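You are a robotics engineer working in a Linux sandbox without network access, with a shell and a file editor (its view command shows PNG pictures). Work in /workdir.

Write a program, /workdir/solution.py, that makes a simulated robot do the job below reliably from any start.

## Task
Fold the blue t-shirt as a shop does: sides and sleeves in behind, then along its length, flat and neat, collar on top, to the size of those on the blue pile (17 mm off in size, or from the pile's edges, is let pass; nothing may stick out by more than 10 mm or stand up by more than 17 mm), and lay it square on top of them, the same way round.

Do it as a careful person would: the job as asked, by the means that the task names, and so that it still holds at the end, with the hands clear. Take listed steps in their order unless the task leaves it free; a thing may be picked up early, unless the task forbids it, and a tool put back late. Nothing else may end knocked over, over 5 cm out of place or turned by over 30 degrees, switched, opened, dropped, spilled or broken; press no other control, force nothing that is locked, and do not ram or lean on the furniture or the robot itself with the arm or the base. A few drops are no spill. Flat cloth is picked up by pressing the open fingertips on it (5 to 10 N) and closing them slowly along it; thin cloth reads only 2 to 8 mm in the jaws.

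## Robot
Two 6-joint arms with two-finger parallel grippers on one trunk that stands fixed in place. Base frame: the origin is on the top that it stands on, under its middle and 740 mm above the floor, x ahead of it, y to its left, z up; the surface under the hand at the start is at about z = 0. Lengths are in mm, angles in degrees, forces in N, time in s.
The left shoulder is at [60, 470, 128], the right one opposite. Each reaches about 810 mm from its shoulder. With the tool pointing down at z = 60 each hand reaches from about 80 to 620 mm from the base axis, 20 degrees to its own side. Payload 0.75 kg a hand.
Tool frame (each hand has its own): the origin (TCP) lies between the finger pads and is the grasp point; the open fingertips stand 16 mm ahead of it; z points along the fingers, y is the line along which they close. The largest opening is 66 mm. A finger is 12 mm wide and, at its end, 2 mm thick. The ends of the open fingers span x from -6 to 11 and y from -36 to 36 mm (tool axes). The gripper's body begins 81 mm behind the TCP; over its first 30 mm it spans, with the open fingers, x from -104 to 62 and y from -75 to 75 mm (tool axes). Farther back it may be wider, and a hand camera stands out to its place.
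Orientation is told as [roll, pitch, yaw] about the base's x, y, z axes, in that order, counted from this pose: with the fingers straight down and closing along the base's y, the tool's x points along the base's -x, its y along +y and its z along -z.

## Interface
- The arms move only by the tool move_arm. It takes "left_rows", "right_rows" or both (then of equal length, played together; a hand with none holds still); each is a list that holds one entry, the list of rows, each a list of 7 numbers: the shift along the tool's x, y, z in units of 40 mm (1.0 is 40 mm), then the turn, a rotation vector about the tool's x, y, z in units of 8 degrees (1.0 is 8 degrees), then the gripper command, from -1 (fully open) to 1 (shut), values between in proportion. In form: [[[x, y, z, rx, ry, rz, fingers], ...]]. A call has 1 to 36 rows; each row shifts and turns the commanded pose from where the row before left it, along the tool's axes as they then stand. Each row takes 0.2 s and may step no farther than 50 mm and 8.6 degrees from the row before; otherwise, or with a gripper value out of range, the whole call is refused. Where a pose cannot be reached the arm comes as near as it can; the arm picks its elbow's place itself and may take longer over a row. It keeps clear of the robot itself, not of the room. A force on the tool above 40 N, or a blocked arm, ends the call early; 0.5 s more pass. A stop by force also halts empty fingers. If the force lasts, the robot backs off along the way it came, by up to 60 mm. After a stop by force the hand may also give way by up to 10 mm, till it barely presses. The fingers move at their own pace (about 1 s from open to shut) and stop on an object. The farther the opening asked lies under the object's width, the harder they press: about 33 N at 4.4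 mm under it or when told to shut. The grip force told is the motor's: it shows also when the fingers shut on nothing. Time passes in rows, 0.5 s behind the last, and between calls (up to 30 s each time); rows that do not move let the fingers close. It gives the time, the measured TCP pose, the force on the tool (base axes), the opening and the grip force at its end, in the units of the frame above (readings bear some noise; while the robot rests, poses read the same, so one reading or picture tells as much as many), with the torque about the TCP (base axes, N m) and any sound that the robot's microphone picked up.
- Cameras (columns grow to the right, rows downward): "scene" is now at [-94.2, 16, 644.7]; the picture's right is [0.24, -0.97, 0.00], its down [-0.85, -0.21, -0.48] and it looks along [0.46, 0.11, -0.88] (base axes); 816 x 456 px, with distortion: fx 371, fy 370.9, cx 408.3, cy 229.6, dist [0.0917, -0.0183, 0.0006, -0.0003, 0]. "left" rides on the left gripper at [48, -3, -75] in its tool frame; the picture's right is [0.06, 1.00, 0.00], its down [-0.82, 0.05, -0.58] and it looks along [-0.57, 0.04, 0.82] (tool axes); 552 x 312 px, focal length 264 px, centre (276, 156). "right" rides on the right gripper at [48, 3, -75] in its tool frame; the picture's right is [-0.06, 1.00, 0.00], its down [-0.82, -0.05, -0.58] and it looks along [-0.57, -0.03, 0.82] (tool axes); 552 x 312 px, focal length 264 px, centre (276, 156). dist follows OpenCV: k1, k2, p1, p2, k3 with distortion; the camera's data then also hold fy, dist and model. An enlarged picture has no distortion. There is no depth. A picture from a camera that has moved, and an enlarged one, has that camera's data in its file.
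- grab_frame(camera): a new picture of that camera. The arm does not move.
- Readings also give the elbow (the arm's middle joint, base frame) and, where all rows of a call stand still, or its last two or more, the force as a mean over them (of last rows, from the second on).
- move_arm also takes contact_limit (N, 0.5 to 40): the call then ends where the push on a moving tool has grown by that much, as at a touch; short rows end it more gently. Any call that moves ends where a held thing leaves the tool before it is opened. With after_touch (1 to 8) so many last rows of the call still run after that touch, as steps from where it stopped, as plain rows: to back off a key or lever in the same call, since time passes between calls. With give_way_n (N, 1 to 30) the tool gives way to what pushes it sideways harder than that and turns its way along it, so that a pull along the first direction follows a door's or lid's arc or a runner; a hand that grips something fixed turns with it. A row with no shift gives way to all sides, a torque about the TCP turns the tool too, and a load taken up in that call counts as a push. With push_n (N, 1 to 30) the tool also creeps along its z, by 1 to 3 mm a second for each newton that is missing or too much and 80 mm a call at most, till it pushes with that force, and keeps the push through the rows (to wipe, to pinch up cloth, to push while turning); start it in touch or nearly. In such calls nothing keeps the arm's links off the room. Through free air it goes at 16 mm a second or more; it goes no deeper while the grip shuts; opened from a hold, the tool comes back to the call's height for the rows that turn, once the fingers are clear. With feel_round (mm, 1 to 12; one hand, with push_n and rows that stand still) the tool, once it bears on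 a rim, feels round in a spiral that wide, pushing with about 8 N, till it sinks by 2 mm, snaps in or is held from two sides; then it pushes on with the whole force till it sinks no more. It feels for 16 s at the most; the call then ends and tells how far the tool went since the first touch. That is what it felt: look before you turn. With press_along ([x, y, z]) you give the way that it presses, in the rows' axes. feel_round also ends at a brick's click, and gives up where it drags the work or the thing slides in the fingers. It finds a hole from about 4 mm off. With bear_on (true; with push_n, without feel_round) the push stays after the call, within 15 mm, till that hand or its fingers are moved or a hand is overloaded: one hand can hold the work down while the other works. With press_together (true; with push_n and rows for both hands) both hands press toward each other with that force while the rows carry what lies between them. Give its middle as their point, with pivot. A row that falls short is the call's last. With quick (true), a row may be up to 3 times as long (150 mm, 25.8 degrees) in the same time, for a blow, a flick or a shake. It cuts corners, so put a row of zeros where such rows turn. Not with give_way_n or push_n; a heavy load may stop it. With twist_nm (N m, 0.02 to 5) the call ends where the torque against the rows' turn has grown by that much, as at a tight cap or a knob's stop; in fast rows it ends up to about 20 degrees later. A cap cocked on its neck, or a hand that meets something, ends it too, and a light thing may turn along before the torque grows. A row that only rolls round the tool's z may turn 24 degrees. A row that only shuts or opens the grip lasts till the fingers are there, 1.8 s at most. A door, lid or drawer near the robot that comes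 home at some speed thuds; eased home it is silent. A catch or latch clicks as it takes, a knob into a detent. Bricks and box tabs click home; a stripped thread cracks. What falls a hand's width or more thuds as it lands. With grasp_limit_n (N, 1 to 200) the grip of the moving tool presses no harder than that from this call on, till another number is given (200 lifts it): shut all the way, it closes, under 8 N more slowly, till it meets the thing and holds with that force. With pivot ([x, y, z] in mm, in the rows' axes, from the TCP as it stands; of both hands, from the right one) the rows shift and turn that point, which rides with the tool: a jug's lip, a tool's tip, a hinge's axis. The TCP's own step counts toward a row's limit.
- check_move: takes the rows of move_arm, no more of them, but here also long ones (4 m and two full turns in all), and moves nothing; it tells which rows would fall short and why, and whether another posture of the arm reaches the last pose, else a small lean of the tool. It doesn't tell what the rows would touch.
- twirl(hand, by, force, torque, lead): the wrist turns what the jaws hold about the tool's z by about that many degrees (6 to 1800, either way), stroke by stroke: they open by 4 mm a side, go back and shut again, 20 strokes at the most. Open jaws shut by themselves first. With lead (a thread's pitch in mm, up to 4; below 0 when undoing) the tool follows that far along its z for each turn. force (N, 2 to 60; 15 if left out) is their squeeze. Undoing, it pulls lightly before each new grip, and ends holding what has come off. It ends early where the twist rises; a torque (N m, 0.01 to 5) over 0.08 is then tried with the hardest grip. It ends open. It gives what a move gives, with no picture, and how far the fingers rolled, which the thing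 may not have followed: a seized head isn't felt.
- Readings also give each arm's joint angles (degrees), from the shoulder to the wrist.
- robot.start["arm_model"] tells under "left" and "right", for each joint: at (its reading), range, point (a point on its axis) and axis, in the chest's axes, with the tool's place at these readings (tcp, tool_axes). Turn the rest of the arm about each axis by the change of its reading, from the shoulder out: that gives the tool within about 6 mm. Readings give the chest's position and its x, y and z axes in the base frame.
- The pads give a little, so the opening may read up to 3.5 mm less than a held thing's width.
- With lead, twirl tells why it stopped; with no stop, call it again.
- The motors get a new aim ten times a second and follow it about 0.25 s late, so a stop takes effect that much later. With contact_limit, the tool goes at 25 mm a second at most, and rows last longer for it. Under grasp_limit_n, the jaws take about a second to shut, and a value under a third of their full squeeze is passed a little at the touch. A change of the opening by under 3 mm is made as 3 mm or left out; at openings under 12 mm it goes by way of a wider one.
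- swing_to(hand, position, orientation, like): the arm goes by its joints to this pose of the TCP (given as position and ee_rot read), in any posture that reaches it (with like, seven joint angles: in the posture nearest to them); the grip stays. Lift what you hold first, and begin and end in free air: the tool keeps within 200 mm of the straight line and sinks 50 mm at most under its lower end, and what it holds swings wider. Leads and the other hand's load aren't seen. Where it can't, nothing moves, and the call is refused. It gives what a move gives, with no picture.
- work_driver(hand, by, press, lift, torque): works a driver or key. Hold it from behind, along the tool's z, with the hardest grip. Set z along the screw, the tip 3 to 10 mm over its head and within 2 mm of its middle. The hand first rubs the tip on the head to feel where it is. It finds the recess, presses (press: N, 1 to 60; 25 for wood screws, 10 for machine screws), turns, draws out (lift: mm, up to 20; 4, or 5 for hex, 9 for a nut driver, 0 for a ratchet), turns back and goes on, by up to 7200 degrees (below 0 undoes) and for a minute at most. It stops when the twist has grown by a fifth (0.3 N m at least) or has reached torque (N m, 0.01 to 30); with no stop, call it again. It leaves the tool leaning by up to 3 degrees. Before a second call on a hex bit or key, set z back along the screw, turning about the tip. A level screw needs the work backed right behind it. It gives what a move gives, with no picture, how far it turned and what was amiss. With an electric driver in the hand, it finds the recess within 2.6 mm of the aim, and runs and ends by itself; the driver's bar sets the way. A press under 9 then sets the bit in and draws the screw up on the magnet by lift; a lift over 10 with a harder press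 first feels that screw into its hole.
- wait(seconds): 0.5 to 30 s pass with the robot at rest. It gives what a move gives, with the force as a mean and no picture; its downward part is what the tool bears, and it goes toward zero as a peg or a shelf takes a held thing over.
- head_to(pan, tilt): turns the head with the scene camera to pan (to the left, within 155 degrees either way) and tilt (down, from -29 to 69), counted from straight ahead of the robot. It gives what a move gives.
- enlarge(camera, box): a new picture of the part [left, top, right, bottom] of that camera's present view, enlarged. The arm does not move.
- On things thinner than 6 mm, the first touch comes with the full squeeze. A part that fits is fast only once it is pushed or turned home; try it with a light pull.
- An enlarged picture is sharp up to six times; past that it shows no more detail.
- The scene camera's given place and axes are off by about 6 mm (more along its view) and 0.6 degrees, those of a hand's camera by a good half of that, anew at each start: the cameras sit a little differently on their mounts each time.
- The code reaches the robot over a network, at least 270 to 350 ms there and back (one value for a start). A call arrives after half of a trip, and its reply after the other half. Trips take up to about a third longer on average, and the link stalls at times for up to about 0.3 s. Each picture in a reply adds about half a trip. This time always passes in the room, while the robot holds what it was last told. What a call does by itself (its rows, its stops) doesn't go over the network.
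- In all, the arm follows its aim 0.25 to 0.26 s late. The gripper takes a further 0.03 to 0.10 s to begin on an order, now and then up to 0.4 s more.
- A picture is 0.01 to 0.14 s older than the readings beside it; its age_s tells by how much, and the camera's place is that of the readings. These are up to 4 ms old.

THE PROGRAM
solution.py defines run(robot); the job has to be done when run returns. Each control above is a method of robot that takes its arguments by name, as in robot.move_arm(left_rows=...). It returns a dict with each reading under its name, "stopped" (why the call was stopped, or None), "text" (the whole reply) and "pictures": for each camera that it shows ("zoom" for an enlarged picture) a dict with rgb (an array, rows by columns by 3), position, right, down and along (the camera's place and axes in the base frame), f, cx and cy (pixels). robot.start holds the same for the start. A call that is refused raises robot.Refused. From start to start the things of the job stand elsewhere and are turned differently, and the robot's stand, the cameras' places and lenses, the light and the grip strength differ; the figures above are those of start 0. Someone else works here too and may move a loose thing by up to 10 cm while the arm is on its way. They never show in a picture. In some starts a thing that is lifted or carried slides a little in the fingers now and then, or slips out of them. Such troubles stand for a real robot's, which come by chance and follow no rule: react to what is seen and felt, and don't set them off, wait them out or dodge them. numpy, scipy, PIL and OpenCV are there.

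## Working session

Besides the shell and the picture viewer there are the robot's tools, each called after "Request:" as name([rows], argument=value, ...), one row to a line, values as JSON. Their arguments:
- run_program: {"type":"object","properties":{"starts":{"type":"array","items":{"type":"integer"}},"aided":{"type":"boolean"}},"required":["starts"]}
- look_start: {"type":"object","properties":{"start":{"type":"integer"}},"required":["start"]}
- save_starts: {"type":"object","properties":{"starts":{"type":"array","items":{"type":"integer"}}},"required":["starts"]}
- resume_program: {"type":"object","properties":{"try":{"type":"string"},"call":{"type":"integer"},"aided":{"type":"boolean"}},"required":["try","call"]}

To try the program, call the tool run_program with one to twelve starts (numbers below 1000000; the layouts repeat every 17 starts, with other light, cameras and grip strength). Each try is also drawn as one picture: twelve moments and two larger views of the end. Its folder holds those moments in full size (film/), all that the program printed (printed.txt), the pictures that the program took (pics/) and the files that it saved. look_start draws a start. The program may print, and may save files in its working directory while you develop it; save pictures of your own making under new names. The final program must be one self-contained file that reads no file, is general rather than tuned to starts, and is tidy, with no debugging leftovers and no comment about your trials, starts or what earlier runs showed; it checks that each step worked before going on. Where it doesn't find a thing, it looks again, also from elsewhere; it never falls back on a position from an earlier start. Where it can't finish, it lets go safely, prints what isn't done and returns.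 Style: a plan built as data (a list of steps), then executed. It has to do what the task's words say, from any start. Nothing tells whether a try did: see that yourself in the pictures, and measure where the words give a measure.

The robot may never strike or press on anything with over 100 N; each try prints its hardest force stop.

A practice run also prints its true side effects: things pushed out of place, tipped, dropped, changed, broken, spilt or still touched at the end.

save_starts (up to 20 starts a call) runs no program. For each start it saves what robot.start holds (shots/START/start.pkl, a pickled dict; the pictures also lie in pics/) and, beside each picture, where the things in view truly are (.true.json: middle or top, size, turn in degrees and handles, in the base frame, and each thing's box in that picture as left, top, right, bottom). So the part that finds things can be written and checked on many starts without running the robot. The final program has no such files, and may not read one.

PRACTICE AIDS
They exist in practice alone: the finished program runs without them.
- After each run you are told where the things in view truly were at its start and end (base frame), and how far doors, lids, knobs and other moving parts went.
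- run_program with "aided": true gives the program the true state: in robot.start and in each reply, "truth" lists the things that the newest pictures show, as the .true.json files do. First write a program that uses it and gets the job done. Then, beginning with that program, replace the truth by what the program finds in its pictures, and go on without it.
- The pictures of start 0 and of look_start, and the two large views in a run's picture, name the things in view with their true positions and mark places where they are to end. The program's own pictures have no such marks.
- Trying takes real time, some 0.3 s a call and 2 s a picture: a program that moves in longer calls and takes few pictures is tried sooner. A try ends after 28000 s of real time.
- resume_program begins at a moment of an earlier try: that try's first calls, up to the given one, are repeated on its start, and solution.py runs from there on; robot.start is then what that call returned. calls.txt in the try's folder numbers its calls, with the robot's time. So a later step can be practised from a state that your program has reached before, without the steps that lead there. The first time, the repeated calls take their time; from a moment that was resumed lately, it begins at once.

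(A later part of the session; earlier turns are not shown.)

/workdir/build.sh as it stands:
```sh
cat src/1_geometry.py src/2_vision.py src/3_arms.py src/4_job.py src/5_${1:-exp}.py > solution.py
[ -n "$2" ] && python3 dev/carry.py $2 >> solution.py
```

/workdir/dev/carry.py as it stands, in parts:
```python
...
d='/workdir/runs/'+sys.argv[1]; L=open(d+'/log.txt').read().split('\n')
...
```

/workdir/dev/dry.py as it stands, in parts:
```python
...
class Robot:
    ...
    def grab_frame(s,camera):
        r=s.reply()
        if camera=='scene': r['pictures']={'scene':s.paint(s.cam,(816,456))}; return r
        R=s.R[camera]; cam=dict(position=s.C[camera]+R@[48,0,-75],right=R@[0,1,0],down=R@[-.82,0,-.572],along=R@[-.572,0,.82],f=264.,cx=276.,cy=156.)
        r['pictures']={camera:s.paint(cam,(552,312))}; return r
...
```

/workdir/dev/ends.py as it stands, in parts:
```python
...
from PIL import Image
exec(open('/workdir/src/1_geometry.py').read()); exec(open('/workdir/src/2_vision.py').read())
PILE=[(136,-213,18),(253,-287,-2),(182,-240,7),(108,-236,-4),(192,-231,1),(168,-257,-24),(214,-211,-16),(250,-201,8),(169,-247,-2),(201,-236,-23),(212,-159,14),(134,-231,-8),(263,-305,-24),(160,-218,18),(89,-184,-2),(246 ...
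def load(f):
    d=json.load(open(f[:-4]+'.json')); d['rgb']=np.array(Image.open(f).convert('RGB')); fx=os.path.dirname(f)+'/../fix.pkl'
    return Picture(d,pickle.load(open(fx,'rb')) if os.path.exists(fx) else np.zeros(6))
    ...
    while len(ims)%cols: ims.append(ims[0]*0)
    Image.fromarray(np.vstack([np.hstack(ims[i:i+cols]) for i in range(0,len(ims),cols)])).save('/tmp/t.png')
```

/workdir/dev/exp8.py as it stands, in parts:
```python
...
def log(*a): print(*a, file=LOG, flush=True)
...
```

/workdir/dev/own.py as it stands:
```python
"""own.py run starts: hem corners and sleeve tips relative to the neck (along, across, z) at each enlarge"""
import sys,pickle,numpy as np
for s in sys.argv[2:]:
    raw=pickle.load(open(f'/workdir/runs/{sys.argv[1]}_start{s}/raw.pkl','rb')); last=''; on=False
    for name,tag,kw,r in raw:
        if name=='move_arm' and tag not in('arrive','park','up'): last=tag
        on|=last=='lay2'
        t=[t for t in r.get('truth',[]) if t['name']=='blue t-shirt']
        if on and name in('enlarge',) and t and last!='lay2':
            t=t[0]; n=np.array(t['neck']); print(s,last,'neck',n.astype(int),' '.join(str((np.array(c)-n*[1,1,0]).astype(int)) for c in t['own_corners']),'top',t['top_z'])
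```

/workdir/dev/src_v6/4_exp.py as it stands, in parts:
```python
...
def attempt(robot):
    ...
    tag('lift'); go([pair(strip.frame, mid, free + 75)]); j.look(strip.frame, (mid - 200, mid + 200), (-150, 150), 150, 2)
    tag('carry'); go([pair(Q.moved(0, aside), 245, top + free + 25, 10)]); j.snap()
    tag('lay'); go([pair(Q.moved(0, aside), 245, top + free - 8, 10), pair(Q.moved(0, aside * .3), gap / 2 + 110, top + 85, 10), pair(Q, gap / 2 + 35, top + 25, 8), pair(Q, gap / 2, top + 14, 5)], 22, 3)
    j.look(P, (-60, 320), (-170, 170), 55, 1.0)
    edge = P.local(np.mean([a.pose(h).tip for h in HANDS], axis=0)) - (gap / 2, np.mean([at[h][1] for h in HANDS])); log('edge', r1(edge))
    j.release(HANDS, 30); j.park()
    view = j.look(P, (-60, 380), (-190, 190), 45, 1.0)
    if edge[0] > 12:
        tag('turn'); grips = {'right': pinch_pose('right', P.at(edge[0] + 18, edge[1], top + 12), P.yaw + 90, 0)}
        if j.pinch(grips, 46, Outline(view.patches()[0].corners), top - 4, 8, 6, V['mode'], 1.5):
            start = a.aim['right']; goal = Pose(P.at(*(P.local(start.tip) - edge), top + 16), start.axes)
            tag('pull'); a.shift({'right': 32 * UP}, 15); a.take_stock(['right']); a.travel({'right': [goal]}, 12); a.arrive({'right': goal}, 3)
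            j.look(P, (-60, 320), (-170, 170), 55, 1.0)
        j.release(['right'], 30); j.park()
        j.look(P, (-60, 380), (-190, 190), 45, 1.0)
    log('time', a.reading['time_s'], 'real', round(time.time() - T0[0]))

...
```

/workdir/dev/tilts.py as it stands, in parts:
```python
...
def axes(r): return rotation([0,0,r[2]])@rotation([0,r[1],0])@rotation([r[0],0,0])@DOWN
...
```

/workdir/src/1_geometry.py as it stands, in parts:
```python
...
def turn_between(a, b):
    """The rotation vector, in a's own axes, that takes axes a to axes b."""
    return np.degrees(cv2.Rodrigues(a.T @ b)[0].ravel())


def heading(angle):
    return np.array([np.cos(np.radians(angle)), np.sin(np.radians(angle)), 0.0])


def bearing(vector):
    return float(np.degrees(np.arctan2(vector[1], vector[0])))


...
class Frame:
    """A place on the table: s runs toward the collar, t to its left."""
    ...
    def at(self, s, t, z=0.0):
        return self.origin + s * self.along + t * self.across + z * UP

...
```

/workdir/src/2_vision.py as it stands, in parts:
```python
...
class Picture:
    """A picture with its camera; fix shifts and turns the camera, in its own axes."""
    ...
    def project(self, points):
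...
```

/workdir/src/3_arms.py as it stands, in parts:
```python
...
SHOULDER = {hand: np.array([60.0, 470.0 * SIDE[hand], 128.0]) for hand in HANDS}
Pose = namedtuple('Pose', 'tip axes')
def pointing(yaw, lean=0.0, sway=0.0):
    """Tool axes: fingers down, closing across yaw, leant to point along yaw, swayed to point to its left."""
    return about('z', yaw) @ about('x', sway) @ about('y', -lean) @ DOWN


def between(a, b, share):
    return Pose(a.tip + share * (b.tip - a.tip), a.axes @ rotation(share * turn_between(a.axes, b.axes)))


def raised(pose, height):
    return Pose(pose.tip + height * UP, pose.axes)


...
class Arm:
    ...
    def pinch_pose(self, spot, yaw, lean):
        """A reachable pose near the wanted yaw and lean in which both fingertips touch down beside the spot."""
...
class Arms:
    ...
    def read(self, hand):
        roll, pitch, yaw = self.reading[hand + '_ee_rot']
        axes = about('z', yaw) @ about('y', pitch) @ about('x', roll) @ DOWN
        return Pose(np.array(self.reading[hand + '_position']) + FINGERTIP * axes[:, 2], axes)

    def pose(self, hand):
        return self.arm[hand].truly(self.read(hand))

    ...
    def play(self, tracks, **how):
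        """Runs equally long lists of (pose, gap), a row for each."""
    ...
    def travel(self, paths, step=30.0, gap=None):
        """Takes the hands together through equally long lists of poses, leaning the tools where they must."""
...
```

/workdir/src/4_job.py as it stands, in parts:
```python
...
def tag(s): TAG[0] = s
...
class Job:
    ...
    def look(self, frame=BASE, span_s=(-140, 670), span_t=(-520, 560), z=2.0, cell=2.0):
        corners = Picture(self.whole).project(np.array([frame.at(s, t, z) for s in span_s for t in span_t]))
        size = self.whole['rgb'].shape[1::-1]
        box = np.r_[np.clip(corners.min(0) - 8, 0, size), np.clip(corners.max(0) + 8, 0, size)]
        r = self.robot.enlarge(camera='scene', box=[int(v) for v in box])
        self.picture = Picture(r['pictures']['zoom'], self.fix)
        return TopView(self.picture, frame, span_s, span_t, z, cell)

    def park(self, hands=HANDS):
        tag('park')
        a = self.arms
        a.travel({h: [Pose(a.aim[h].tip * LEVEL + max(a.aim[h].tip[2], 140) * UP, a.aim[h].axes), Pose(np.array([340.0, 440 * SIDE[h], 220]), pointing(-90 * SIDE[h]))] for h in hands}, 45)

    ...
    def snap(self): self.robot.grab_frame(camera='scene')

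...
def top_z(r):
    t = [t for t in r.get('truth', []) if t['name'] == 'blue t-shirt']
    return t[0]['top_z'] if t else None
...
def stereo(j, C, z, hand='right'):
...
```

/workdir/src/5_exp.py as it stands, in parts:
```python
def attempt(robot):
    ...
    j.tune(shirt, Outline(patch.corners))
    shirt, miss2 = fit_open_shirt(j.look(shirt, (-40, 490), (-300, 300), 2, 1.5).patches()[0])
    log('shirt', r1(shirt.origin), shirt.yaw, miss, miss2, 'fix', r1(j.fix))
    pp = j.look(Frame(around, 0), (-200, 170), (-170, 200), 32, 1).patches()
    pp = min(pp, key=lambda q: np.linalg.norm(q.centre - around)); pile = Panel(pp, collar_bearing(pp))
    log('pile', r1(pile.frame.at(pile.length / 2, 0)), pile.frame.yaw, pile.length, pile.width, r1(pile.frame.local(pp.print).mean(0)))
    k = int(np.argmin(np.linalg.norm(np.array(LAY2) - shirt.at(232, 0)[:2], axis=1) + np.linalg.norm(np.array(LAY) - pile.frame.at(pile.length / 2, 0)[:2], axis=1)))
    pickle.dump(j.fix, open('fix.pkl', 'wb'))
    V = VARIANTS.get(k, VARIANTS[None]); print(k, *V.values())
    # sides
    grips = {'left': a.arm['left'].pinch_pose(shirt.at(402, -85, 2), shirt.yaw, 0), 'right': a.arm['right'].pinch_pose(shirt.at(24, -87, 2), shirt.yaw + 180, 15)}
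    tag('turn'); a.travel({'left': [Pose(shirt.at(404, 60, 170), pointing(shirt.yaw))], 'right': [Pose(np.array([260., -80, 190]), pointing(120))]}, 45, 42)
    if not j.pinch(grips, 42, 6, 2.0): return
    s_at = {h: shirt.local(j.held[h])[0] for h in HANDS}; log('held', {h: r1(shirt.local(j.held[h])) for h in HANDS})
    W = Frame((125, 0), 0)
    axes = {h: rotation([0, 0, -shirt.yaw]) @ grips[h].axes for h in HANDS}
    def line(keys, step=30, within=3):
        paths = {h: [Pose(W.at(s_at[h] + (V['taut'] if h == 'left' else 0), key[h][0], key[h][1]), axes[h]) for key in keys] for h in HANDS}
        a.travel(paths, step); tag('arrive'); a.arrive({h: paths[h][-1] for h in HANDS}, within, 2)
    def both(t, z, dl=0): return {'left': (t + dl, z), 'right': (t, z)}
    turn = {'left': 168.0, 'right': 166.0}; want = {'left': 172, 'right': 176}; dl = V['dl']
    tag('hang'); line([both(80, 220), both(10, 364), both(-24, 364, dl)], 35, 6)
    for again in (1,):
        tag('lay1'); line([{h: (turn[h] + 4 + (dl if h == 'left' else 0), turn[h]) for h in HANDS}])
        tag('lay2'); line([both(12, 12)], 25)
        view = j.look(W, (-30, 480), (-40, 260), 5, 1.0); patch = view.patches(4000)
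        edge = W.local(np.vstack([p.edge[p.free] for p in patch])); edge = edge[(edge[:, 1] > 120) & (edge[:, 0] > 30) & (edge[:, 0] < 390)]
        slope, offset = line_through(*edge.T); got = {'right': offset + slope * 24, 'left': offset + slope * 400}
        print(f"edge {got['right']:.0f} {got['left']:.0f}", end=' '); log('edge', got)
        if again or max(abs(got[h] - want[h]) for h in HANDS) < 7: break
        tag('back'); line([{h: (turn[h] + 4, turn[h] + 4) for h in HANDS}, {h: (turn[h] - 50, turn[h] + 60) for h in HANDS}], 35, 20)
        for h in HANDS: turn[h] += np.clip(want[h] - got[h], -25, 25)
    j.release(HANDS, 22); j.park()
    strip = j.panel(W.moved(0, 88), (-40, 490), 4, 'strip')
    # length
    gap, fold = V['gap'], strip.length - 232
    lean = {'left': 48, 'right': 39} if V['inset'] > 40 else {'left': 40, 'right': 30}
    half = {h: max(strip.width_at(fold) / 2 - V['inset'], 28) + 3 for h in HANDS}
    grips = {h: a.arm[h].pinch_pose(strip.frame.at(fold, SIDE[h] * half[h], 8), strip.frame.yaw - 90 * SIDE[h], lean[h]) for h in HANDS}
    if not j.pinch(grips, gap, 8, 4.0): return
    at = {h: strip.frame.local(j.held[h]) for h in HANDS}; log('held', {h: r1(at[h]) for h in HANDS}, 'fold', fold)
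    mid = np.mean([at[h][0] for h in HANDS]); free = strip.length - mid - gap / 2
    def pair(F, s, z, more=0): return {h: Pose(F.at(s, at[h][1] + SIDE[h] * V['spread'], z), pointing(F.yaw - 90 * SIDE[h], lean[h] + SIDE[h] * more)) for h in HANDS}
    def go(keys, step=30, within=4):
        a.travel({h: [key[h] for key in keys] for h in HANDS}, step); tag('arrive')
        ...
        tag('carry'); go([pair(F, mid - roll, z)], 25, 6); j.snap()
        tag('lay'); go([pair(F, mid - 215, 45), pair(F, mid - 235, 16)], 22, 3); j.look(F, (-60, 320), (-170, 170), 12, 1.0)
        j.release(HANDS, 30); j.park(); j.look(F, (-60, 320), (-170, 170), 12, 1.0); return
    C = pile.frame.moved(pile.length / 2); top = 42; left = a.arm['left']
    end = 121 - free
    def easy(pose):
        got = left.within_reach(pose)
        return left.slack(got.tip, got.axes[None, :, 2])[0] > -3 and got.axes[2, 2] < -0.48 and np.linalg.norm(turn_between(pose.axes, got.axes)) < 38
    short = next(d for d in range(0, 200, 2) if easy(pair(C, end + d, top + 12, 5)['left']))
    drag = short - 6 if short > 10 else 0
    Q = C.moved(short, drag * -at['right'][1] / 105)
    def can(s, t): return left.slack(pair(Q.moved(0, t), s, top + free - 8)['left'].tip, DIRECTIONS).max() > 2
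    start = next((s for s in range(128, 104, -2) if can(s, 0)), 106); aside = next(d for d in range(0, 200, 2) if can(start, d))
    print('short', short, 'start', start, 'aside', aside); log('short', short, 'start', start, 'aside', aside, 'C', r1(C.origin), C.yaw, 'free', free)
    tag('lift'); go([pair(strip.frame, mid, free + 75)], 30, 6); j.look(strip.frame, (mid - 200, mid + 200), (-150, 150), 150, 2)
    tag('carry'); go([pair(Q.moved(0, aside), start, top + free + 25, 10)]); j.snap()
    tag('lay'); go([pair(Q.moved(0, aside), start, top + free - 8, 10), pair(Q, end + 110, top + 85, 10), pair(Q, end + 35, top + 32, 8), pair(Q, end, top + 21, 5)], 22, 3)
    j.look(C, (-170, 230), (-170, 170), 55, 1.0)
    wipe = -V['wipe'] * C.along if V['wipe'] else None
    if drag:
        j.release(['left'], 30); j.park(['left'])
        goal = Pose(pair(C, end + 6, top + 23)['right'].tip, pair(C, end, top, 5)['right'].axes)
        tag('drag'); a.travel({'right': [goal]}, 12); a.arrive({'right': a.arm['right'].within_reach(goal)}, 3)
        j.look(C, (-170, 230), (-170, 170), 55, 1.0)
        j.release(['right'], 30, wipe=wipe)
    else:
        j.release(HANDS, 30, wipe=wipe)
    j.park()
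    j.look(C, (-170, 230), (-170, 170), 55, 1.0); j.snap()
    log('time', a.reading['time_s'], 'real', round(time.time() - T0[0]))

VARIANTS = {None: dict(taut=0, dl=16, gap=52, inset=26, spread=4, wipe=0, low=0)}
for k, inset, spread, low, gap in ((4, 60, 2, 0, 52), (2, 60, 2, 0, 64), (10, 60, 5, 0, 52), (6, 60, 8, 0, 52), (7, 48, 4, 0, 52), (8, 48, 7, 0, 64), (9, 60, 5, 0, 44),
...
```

Request:
resume_program(try="012_start6", call=88, aided=true)

```text
start 6: the program ran to its end; ended at 245 s after 63 calls; force stops 0; side effects: none; picture: runs/013_start6/film.png
truly, at the start (base frame, mm): blue t-shirt middle [293.0, 178.0, 2.0], its own corners (two of the hem, then the upper outer ends) [[46.0, 321.0, 2.0], [79.0, -11.0, 2.0], [431.0, -62.0, 2.0], [383.0, 440.0, 3.0]], the middle of its top edge [495.0, 197.0, 2.0], 100% lying open; folded blue t-shirt middle [214.0, -211.0, 31.0], turned -106.0 degrees; folded blue t-shirt middle [221.0, -222.0, 10.0], turned -108.0 degrees
truly, at the end (base frame, mm): blue t-shirt middle [197.0, -208.0, 54.0], its own corners (two of the hem, then the upper outer ends) [[275.0, -209.0, 58.0], [280.0, -270.0, 51.0], [251.0, -175.0, 61.0], [247.0, -240.0, 53.0]], the middle of its top edge [298.0, -243.0, 43.0], 27% lying open; folded blue t-shirt middle [214.0, -211.0, 31.0], turned -106.0 degrees; folded blue t-shirt middle [221.0, -222.0, 10.0], turned -108.0 degrees
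-95 -55 49 83.0 | -95 0 51 83.0 | -95 55 50 82.0 | -20 55 52 81.0 | -20 -55 50 80.0 | 55 -55 50 79.0 | 55 55 52 78.0 | 55 0 56 74.0 |
```

```bash
cd /workdir && cat > dev/hmap.py <<'E'
"""hmap.py run starts... : plane-sweep height maps from stereo.pkl"""
import sys,pickle,os,numpy as np,cv2
from PIL import Image
exec(open('/workdir/src/1_geometry.py').read()); exec(open('/workdir/src/2_vision.py').read())
def hmap(o,yaw,z0,views,c=1.0):
    F=Frame(o,yaw); s,t=np.arange(-135,150,c),np.arange(-125,125,c); zs=np.arange(z0-45,z0+36,1.5); cost=[]
    P=[Picture(v) for v in views]; G=[]
    for p in P:
        g=np.log(p.rgb.astype(np.float32).sum(2)+30); g=cv2.GaussianBlur(g,(0,0),.8)-cv2.GaussianBlur(g,(0,0),3); g=g/np.sqrt(cv2.GaussianBlur(g*g,(0,0),4)+1e-5); G.append(g)
    for z in zs:
        pts=F.at(s[:,None,None],t[None,:,None],z); W=[cv2.remap(g,p.project(pts).astype(np.float32),None,cv2.INTER_LINEAR) for g,p in zip(G,P)]
        m=np.sum(W,0)**2-np.sum(np.square(W),0); cost.append(cv2.GaussianBlur(m,(0,0),4.5)/20)
    cost=np.array(cost); H=zs[cost.argmax(0)]; conf=cost.max(0)
    pts=F.at(s[:,None,None],t[None,:,None],cv2.medianBlur(H.astype(np.float32),5)[...,None]); rgb=cv2.remap(P[0].rgb,P[0].project(pts).astype(np.float32),None,cv2.INTER_LINEAR)
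    return H,conf,rgb
ims=[]
for s in sys.argv[2:]:
    for o,yaw,z0,views in pickle.load(open(f'/workdir/runs/{sys.argv[1]}_start{s}/stereo.pkl','rb')):
        H,conf,rgb=hmap(o,yaw,z0,views); base=z0-23
        col=cv2.applyColorMap(np.clip((H-base)/45*255,0,255).astype(np.uint8),cv2.COLORMAP_TURBO)[...,::-1].copy(); col[conf<.12]=0
        for im in(rgb,col): cv2.rectangle(im,(30,20),(219,249),(255,255,255),1)
        good=(conf>.2)[30:235,45:205]; print(s,'median',np.median(H[30:235,45:205][good])-base,'p99',np.percentile(H[30:235,45:205][good],99)-base,'conf',np.median(conf).round(2))
        ims.append(np.vstack([rgb[::-1,::-1],col[::-1,::-1]]))
bar=cv2.applyColorMap(np.linspace(255,0,ims[0].shape[0]).astype(np.uint8)[:,None].repeat(24,1),cv2.COLORMAP_TURBO)[...,::-1].copy()
for v in range(0,45,5): cv2.putText(bar,str(v),(0,int(len(bar)*(1-v/45))-2),0,.45,(255,255,255),1)
Image.fromarray(np.hstack(ims+[bar])).save('/tmp/t.png')
E
python3 dev/hmap.py 013 6
```

```text
6 median 24.5 p99 50.0 conf 0.45
6 median 18.5 p99 47.0 conf 0.47
```

View /tmp/t.png

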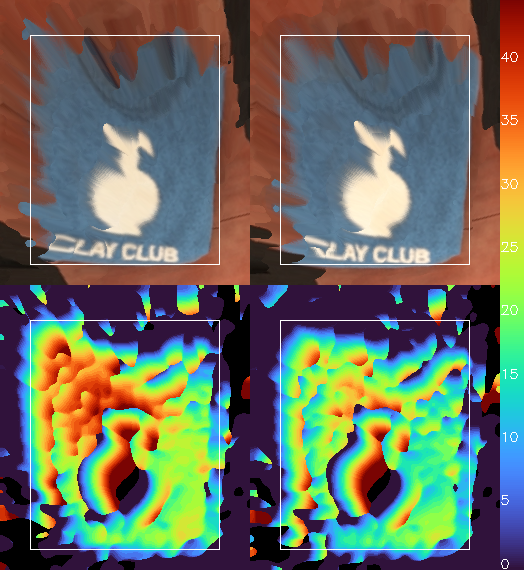

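```bash
cd /workdir && python3 - <<'E'
s=open('dev/hmap.py').read()
s=s.replace("m=np.sum(W,0)**2-np.sum(np.square(W),0); cost.append(cv2.GaussianBlur(m,(0,0),4.5)/20)","e=np.sum(np.square(W),0); m=np.sum(W,0)**2-e; r=cv2.GaussianBlur(m,(0,0),2.5)/cv2.GaussianBlur(e,(0,0),2.5)/4; cost.append(cv2.GaussianBlur(r,(0,0),3.5))")
s=s.replace("g=cv2.GaussianBlur(g,(0,0),.8)-cv2.GaussianBlur(g,(0,0),3); g=g/np.sqrt(cv2.GaussianBlur(g*g,(0,0),4)+1e-5)","g=cv2.GaussianBlur(g,(0,0),.7)-cv2.GaussianBlur(g,(0,0),2); g=g/np.sqrt(cv2.GaussianBlur(g*g,(0,0),2)+2e-5)")
open('dev/hmap.py','w').write(s)
E
python3 dev/hmap.py 013 6
```

```text
6 median 23.0 p99 45.5 conf 0.51
6 median 18.5 p99 44.0 conf 0.55
```

View /tmp/t.png

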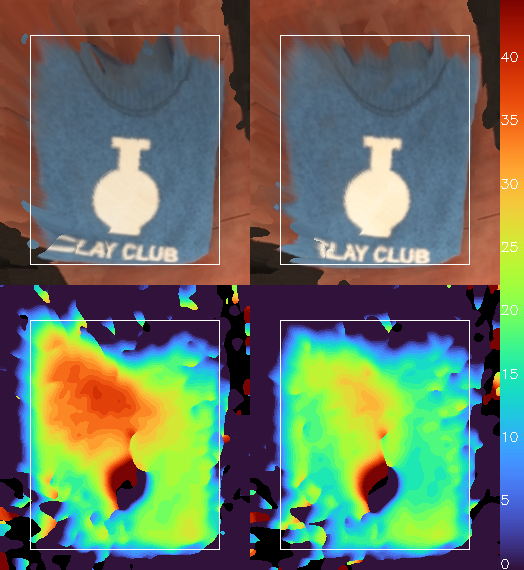

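```bash
cd /workdir && COLS=6 CELL=1.15 python3 dev/stage.py 012 lay2:1 4 2 10 6 7 8 && cp /tmp/t.png /tmp/a.png && RAWPIC=252 CELL=1.6 COLS=6 python3 dev/stage.py 012 lift 4 2 10 6 7 8 && python3 -c "
from PIL import Image
a=Image.open('/tmp/a.png');b=Image.open('/tmp/t.png');c=Image.new('RGB',(a.width,a.height+b.height));c.paste(a,(0,0));c.paste(b,(0,a.height));c.save('/tmp/t.png')"; python3 dev/own.py 012 4 2 10 6 7 8 | cut -c1-170
```

```text
4 open neck [539  82   2] [-425   17    2] [-413  -52    2] [-82  58   5] [-86 -63   1] top 26.0
4 lift neck [337  90  73] [-32  22  90] [-23 -40  88] [-11  25 125] [-23 -36 128] top 298.0
4 lay neck [ 301 -228   43] [-47  21  46] [-30 -64  48] [-44  18  60] [-76 -43  57] top 81.0
4 open neck [ 296 -225   43] [-45  20  46] [-25 -68  47] [-42  18  60] [-70 -46  58] top 77.0
2 open neck [542  77   2] [-425   23    2] [-421  -27    2] [-81  55   5] [-92 -74   1] top 24.0
2 lift neck [360  79  78] [-55  52  78] [-31 -40  73] [-20  40 142] [-38 -25 119] top 295.0
2 lay neck [ 304 -233   45] [-16  48  48] [ -3 -55  53] [-67  36  68] [-47 -34  47] top 82.0
2 drag neck [ 295 -237   45] [-14  50  48] [ -2 -54  53] [-69  40  64] [-47 -33  47] top 85.0
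2 open neck [ 295 -236   45] [-14  49  48] [ -2 -55  53] [-69  39  64] [-46 -34  47] top 83.0
10 open neck [547  78   2] [-427   14    2] [-413  -19    3] [-76  59   6] [-91 -62   1] top 23.0
10 lift neck [334  65  80] [-28  22  78] [-10 -26  81] [ 11  31 116] [-37  -3 128] top 295.0
10 lay neck [ 305 -141   53] [-27   2  66] [-11 -72  46] [-35  17  78] [-44 -25  49] top 90.0
10 open neck [ 296 -141   51] [-22   6  66] [ -9 -73  46] [-33  21  76] [-39 -26  49] top 90.0
6 open neck [551  88   2] [-417  -18    2] [-428  -33    2] [-83  56   6] [-89 -72   1] top 24.0
6 lift neck [351  82  84] [-41  24  86] [-35  -7  83] [  5  51 154] [-35 -11 121] top 296.0
6 lay neck [ 300 -230   43] [-27  25  63] [-19 -35  52] [-44  61  76] [-53  -8  55] top 83.0
6 open neck [ 294 -237   44] [-21  32  63] [-14 -30  51] [-43  65  74] [-47  -1  55] top 83.0
7 open neck [552  87   2] [-423    4    2] [-423  -29    2] [-82  44   6] [-93 -78   1] top 26.0
7 lift neck [359  77  79] [-28   8  80] [-28 -51  78] [ -3  47 144] [-12 -45 139] top 298.0
7 lay neck [ 344 -203   43] [-35   3  46] [ -1 -65  43] [-63  39  78] [-44 -40  53] top 86.0
7 open neck [ 338 -201   43] [-29   1  45] [  5 -67  43] [-61  39  77] [-39 -41  54] top 86.0
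8 open neck [541  97   2] [-417  -17    2] [-427  -43    2] [-87  62   8] [-80 -61   1] top 23.0
8 lift neck [346  96  88] [-44   9  95] [-21 -47  72] [  6  55 169] [-38 -17 133] top 295.0
8 lay neck [ 283 -256   41] [-11  28  49] [  1 -52  49] [-60  56  72] [-44  -3  53] top 87.0
8 drag neck [ 271 -268   43] [-13  31  49] [ -5 -52  54] [-62  57  71] [-47   0  48] top 91.0
8 open neck [ 271 -268   43] [-13  31  49] [ -5 -52  54] [-63  57  71] [-47   0  48] top 81.0Traceback (most recent call last):
  File "/workdir/dev/stage.py", line 19, in <module>
    Image.fromarray(np.vstack([np.hstack(ims[i:i+cols]) for i in range(0,len(ims),cols)])).save('/tmp/t.png')
                    ~~~~~~~~~^^^^^^^^^^^^^^^^^^^^^^^^^^^^^^^^^^^^^^^^^^^^^^^^^^^^^^^^^^^^
    return _nx.concatenate(arrs, 0, dtype=dtype, casting=casting)
           ~~~~~~~~~~~~~~~^^^^^^^^^^^^^^^^^^^^^^^^^^^^^^^^^^^^^^^
ValueError: need at least one array to concatenate
```

View /tmp/t.png

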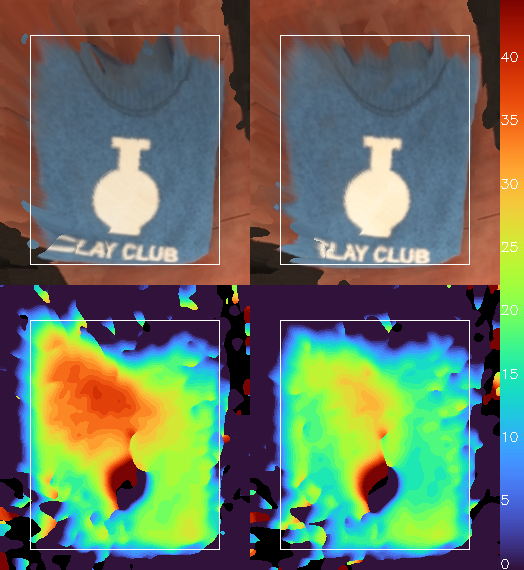

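```bash
cd /workdir; grep -E "^(pat|stereo)" runs/013_start6/log.txt | awk '{print $1,$2,$3,$4}' | sed -n '5,14p;36,44p' | tr '\n' ';'; grep -A1 -E "^pat" runs/013_start6/log.txt | grep aim | cut -c1-100 | sed -n 1,12p; for s in 4 6 7 10; do grep -A2 "^carry" runs/012_start$s/log.txt | grep -o "r=\[[^]]*\]" | tr '\n' ' '; echo; done; cat dev/dry.py | head -70
```

```text
stereo n=2 t=171.0 real=696;pat n=5 t=173.4 real=699;pat n=4 t=175.1 real=707;pat n=6 t=177.2 real=737;pat n=3 t=178.7 real=755;pat n=2 t=180.5 real=760;pat n=3 t=182.0 real=764;pat n=6 t=184.2 real=779;pat n=3 t=185.6 real=790;pat n=2 t=187.4 real=792;pat n=6 t=228.6 real=1040;pat n=3 t=230.1 real=1067;stereo n=8 t=233.1 real=1075;stereo n=2 t=234.9 real=1078;stereo n=3 t=237.0 real=1083;stereo n=2 t=238.8 real=1087;stereo n=2 t=240.7 real=1091;   r aim=[97.7, -238.6, 102.3] lag=[5.0, 0.1, 5.4] F=[1.1, 0.7, 3.7] w=49.7 gf=0.0 r=[1.6, 7.8, -14.
   r aim=[97.7, -238.6, 55.3] lag=[-0.1, -1.0, -1.9] F=[1.5, 0.7, 5.3] w=49.7 gf=0.3 r=[1.6, 8.8, -1
   r aim=[97.7, -238.6, 55.3] lag=[-0.4, 0.6, -6.1] F=[1.4, 0.8, 8.9] w=49.7 gf=0.1 r=[1.8, 8.8, -14
   r aim=[97.7, -238.6, 107.3] lag=[-3.5, -4.0, -10.3] F=[-0.2, -0.2, -5.4] w=49.7 gf=0.1 r=[-0.3, 9
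   r aim=[112.6, -185.7, 102.3] lag=[-2.4, -5.4, -7.2] F=[-1.3, -7.2, -0.8] w=49.7 gf=0.1 r=[0.0, 9.
   r aim=[112.6, -185.7, 55.3] lag=[1.2, 6.3, 5.8] F=[0.6, 1.4, 4.2] w=49.7 gf=0.0 r=[2.5, 8.9, -14.
   r aim=[112.6, -185.7, 55.3] lag=[0.8, 7.6, -4.8] F=[1.5, 1.9, 8.3] w=49.7 gf=0.1 r=[2.6, 8.9, -14
   r aim=[112.6, -185.7, 107.3] lag=[-3.0, -6.4, -9.4] F=[-0.5, 0.4, -5.9] w=49.7 gf=0.0 r=[0.1, 8.9
   r aim=[127.5, -132.8, 102.3] lag=[-0.3, -6.1, -7.0] F=[-2.2, -7.3, -1.4] w=49.7 gf=0.0 r=[0.7, 8.
   r aim=[127.5, -132.8, 55.3] lag=[1.3, 4.6, 6.1] F=[0.4, 1.9, 4.4] w=49.7 gf=0.0 r=[1.8, 8.6, -14.
   r aim=[127.5, -132.8, 55.3] lag=[0.1, 5.7, -5.7] F=[1.0, 0.8, 9.0] w=50.0 gf=0.9 r=[2.2, 8.6, -14
   r aim=[127.5, -132.8, 107.3] lag=[-3.5, -3.9, -13.5] F=[-0.6, 0.7, -5.2] w=49.7 gf=0.0 r=[0.0, 9.
r=[-3.9, -62.2, -82.3] r=[0.7, -26.4, 92.9] 
r=[28.8, -69.7, -120.6] r=[-3.2, -30.4, 75.0] 
r=[-4.4, -59.0, -77.1] r=[1.0, -34.3, 98.3] 
r=[-10.1, -57.6, -65.1] r=[-0.6, -30.3, 102.6] 
"""kinematic dry run of solution.py with painted pictures: rows are checked and followed exactly"""
import sys,os,pickle,json,numpy as np,importlib.util,cv2,traceback
os.chdir('/tmp')
sp=importlib.util.spec_from_file_location('sol','/workdir/solution.py'); S=importlib.util.module_from_spec(sp); sp.loader.exec_module(S)
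from scipy.spatial.transform import Rotation as Rot
R0=np.diag([-1.,1,-1]); SH={'left':np.array([60,470,128.]),'right':np.array([60,-470,128.])}
PILE=[(136,-213,18),(253,-287,-2),(182,-240,7),(108,-236,-4),(192,-231,1),(168,-257,-24),(214,-211,-16),(250,-201,8),(169,-247,-2),(201,-236,-23),(212,-159,14),(134,-231,-8),(263,-305,-24),(160,-218,18),(90,-190,0),(246,-283,27),(72,-223,18)]
def ik(h,C,R):
    w=C-R[:,2]*199.7-SH[h]; r=np.hypot(w[0],w[1]); d=np.hypot(r,w[2]); a1=np.degrees(np.arctan2(w[1],w[0])); dd=min(d,605.8)
    up=np.degrees(np.arctan2(r,w[2])-np.arccos((305.9**2+dd*dd-9e4)/(2*305.9*dd))); bend=180-np.degrees(np.arccos((305.9**2+9e4-dd*dd)/(2*305.9*300)))
    F=Rot.from_euler('ZY',[a1,up+bend],degrees=True).as_matrix(); a5,a6,a7=Rot.from_matrix(F.T@R).as_euler('ZYZ',degrees=True)
    return np.array([a1,up-11.3,bend+11.3,a5,a6,a7,d])
def rect(L,W): return np.array([(0,W/2),(L-12,W/2),(L,50),(L-12,0),(L,-50),(L-12,-W/2),(0,-W/2)])
class Robot:
    class Refused(Exception): pass
    def __init__(s,i):
        s.start=pickle.load(open(f'/workdir/shots/{i}/start.pkl','rb')); tr=json.load(open(f'/workdir/shots/{i}/pics/000_scene.true.json'))['things']
        sh=[t for t in tr if t['name']=='blue t-shirt'][0]; oc=np.array(sh['own_corners'])[:,:2]; hem=(oc[0]+oc[1])/2
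        s.shirt=(S.Frame(hem,S.bearing(np.array(sh['neck'][:2])-hem)),S.SHIRT,277); s.pile=(S.Frame(PILE[i][:2],PILE[i][2]).moved(-112),rect(224,181),60)
        s.C={h:np.array(s.start[h+'_position']) for h in SH}; s.R={h:Rot.from_euler('xyz',s.start[h+'_ee_rot'],degrees=True).as_matrix()@R0 for h in SH}; s.w={h:66 for h in SH}; s.t=0; s.q={}; s.stage=0
        s.cam=dict(position=[-94.,16,645],right=[0,-1,0],down=[-np.sin(np.radians(64)),0,-np.cos(np.radians(64))],along=[np.cos(np.radians(64)),0,-np.sin(np.radians(64))],f=371.,cx=408.,cy=228.)
    def paint(s,cam,size):
        u,v=np.meshgrid(np.arange(size[0]),np.arange(size[1])); d=((u-cam['cx'])/cam['f'])[...,None]*np.array(cam['right'])+((v-cam['cy'])/cam['f'])[...,None]*np.array(cam['down'])+np.array(cam['along'])
        im=np.zeros((size[1],size[0],3),np.uint8); im[:]=(150,75,55)
        for (fr,poly,pc),z in ((s.pile,32),(s.shirt,[2,4,50,50][min(s.stage,3)])):
            tex=np.zeros((700,700),np.uint8); cv2.fillPoly(tex,[np.int32(poly+(100,350))],1); cv2.circle(tex,(100+pc+10,350),30,2,-1); cv2.rectangle(tex,(100+pc+30,340),(100+pc+70,360),2,-1); cv2.rectangle(tex,(100+pc-58,290),(100+pc-44,410),2,-1)
            p=np.array(cam['position']); P=p+d*((z-p[2])/np.minimum(d[...,2:],-1e-3)); m=cv2.remap(tex,(fr.local(P)+(100,350)).astype('f4'),None,cv2.INTER_NEAREST)
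            im[m==1]=(55,95,130); im[m==2]=(215,205,170)
        return dict(cam,rgb=im)
    def grab_frame(s,camera):
        r=s.reply()
        if camera=='scene': r['pictures']={'scene':s.paint(s.cam,(816,456))}; return r
        R=s.R[camera]; cam=dict(position=s.C[camera]+R@[48,0,-75],right=R@[0,1,0],down=R@[-.82,0,-.572],along=R@[-.572,0,.82],f=264.,cx=276.,cy=156.)
        r['pictures']={camera:s.paint(cam,(552,312))}; return r
    def enlarge(s,camera,box):
        k=min(816/(box[2]-box[0]),453/(box[3]-box[1])); r=s.reply()
        cam=dict(s.cam,f=371*k,cx=408+(408-(box[0]+box[2])/2)*k,cy=226+(228-(box[1]+box[3])/2)*k); r['pictures']={'zoom':s.paint(cam,(816,453))}; return r
    def reply(s):
        r=dict(s.start); r['text']=''; r['time_s']=round(s.t,1); r['stopped']=None
        for h in SH:
            r[h+'_position']=s.C[h].round(1).tolist(); r[h+'_ee_rot']=Rot.from_matrix(s.R[h]@R0).as_euler('xyz',degrees=True).round(1).tolist(); r[h+'_gripper_width']=max(s.w[h],[3.5,6,9,9][min(s.stage,3)])
            r[h+'_contact_force']=[0,0,14 if (s.C[h]+16*s.R[h][:,2])[2]<6 else 3]; r[h+'_joint angles']=ik(h,s.C[h],s.R[h]).round().tolist()
        return r
    def move_arm(s,**kw):
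        was=s.w['left']
        for h in SH:
            for n,row in enumerate(kw.get(h+'_rows',[[]])[0]):
                assert np.linalg.norm(row[:3])*40<=50.01 and np.linalg.norm(row[3:6])*8<=8.6,(h,row)
                s.C[h]=s.C[h]+s.R[h]@row[:3]*40; s.R[h]=s.R[h]@Rot.from_rotvec(np.array(row[3:6])*8,degrees=True).as_matrix(); s.w[h]=33*(1-row[6])
                q=ik(h,s.C[h],s.R[h])
                if q[6]>604 or abs(q[0])>76.8 or q[1]>70 or q[4]>125 or q[4]<8 or abs(q[5])>173 or (h in s.q and abs(q-s.q[h])[3:6].max()>40): print('   DRY WARN',getattr(S,'TAG',''),h,n,s.C[h].round(),q.round())
                s.q[h]=q
        if was<1 and s.w['left']>1:
            s.stage+=1; L,R=s.C['left'],s.C['right']
            if s.stage==1: s.shirt=(S.Frame(R,S.bearing(L-R)).moved(-22,78),rect(443,176),277)
            else: s.shirt=(S.Frame((L+R)/2,S.bearing(L-R)-90).moved(-32),rect(231,183),62) if s.stage==2 else s.shirt
        s.t+=.85+.2*max(len(kw.get(h+'_rows',[[]])[0]) for h in SH); return s.reply()
    def __getattr__(s,n): return lambda **kw: s.reply()
for i in sys.argv[1:]:
    print('=====',i)
    try: S.run(Robot(int(i)))
    except Exception: traceback.print_exc(limit=-3)
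```

```bash
cd /workdir && python3 - <<'E'
s=open('src/5_exp.py').read()
s=s.replace("shirt.at(402, -85, 2)","shirt.at(399, 1 - V['width'] / 2, 2)").replace("shirt.at(24, -87, 2)","shirt.at(24, -1 - V['width'] / 2, 2)")
s=s.replace("turn = {'left': 168.0, 'right': 166.0}; want = {'left': 172, 'right': 176}; dl = V['dl']","turn = {'left': V['width'] - 3.0, 'right': V['width'] - 5.0}; want = turn; dl = V['dl']; high = 278 + V['width'] / 2; t0 = 2 * turn['right'] + 4 - high")
s=s.replace("line([both(80, 220), both(10, 364), both(-24, 364, dl)], 35, 6)","line([both(t0 + 104, 220), both(t0 + 34, high), both(t0, high, dl)], 35, 6)")
s=s.replace("top + free + 25, 10)","top + free + 25, 0)").replace("top + free - 8, 10), pair(Q, end + 110, top + 85, 10), pair(Q, end + 35, top + 32, 8), pair(Q, end, top + 21, 5)]","top + free - 8), pair(Q, end + 110, top + 85), pair(Q, end + 35, top + 32), pair(Q, end, top + 21)]")
s=s.replace("top + 12, 5)","top + 12)").replace("pair(C, end, top, 5)","pair(C, end, top)")
s=s.replace("""    j.look(C, (-170, 230), (-170, 170), 55, 1.0); j.snap()
""","""    j.look(C, (-170, 230), (-170, 170), 55, 1.0); print('top', top_z(robot.grab_frame(camera='scene')), end=' ')
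    pat(j, C, top); overhead(j, C); stereo(j, C, 65); j.park(['right'])
    j.look(C, (-170, 230), (-170, 170), 55, 1.0); print(top_z(robot.grab_frame(camera='scene')))
""")
s=s[:s.index("VARIANTS = ")]+'''VARIANTS = {None: dict(width=190, taut=-4, dl=12, gap=52, inset=50, spread=5, wipe=20, low=0)}
for k, width, inset in ((0, 190, 42), (6, 190, 42), (9, 190, 42), (10, 190, 58), (1, 190, 58), (3, 190, 58), (7, 200, 50), (11, 200, 58)):
    VARIANTS[k] = dict(VARIANTS[None], width=width, inset=inset)
'''
s=s.replace("lean = {'left': 48, 'right': 39} if V['inset'] > 40 else {'left': 40, 'right': 30}","lean = {'left': 48, 'right': 39}")
s=s.replace("print(k, *V.values())","print(k, V['width'], V['inset'], end=' ')")
open('src/5_exp.py','w').write(s)
E
cat >> src/4_job.py <<'E'
def true_picture(j, hand):
    a = j.arms; d = j.robot.grab_frame(camera=hand)['pictures'][hand]; read, true = a.read(hand), a.pose(hand); R = true.axes @ read.axes.T
    return dict(d, position=true.tip + R @ (np.array(d['position']) - read.tip), **{k: R @ np.array(d[k]) for k in ('right', 'down', 'along')})
def overhead(j, C, name='over.pkl'):
    a = j.arms; yaw = bearing(C.origin - SHOULDER['right']) - 40; axes = pointing(yaw, -15); spot = C.at(0, 0, 345) - 55 * heading(yaw)
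    tag('overhead'); a.travel({'right': [Pose(spot, axes)]}, 45, 66); pickle.dump(true_picture(j, 'right'), open(name, 'wb'))
def pat(j, C, top):
    a = j.arms; yaw = C.yaw + (180 if C.origin[0] < 175 else 0); track = []
    spots = [(s, t * (-1) ** i) for i, s in enumerate((-95, -52, -9, 34, 77)) for t in (-45, 45)]
    poses = [a.arm['right'].pinch_pose(C.at(s, t, top + 5), yaw, 0) for s, t in spots]
    tag('pat'); a.travel({'right': [raised(poses[0], 120), raised(poses[0], 60)]}, 45, 50); last = a.aim['right']
    for p in poses:
        n = int(max(np.linalg.norm(raised(p, 60).tip - last.tip) / 40, np.linalg.norm(turn_between(last.axes, p.axes)) / 6)) + 1
        track += [between(last, raised(p, 60), (i + 1) / n) for i in range(n)] + [raised(p, z) for z in (60, 30, 12, 0, 0, 30, 60)]; last = track[-1]
    a.play({'right': [(p, 50) for p in track]})


E
sh build.sh; python3 dev/dry.py 0 1 3 5 9 15 16 2>&1 | cut -c1-200 | head -50
```

```text
===== 0
0 190 42 w l3.5/0 r3.5/0 edge 1673 58 strip: o=[129.3, 89.3] yaw=0.6 L=443 w0=176 w1=176 out=1 skew=-0
w l6/0 r6/0 short 70 start 128 aside 0
top None None
===== 1
1 190 58 w l3.5/0 r3.5/0 edge 259 183 strip: o=[127.0, 89.3] yaw=0.3 L=443 w0=176 w1=176 out=1 skew=1
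w l6/0 r6/0 short 0 start 106 aside 2
top None None
===== 3
3 190 58 w l3.5/0 r3.5/0 edge 1292 101 strip: o=[129.6, 89.7] yaw=0.4 L=443 w0=176 w1=177 out=1 skew=-1
w l6/0 r6/0 short 64 start 128 aside 0
top None None
===== 5
5 190 50 w l3.5/0 r3.5/0 edge 1007 48 strip: o=[126.5, 89.3] yaw=0.7 L=444 w0=176 w1=176 out=1 skew=-0
w l6/0 r6/0 short 0 start 128 aside 0
top None None
===== 9
9 190 42 w l3.5/0 r3.5/0 edge 262 180 strip: o=[125.9, 89.3] yaw=0.6 L=444 w0=176 w1=176 out=1 skew=1
w l6/0 r6/0 short 0 start 128 aside 0
top None None
===== 15
15 190 50 w l3.5/0 r3.5/0 edge 1254 26 strip: o=[128.2, 89.2] yaw=0.7 L=443 w0=177 w1=176 out=1 skew=0
w l6/0 r6/0 short 12 start 128 aside 0
top None None
===== 16
16 190 50 w l3.5/0 r3.5/0 edge 1166 -24 strip: o=[130.6, 89.2] yaw=0.6 L=443 w0=177 w1=176 out=1 skew=1
w l6/0 r6/0 short 134 start 128 aside 0
top None None
```

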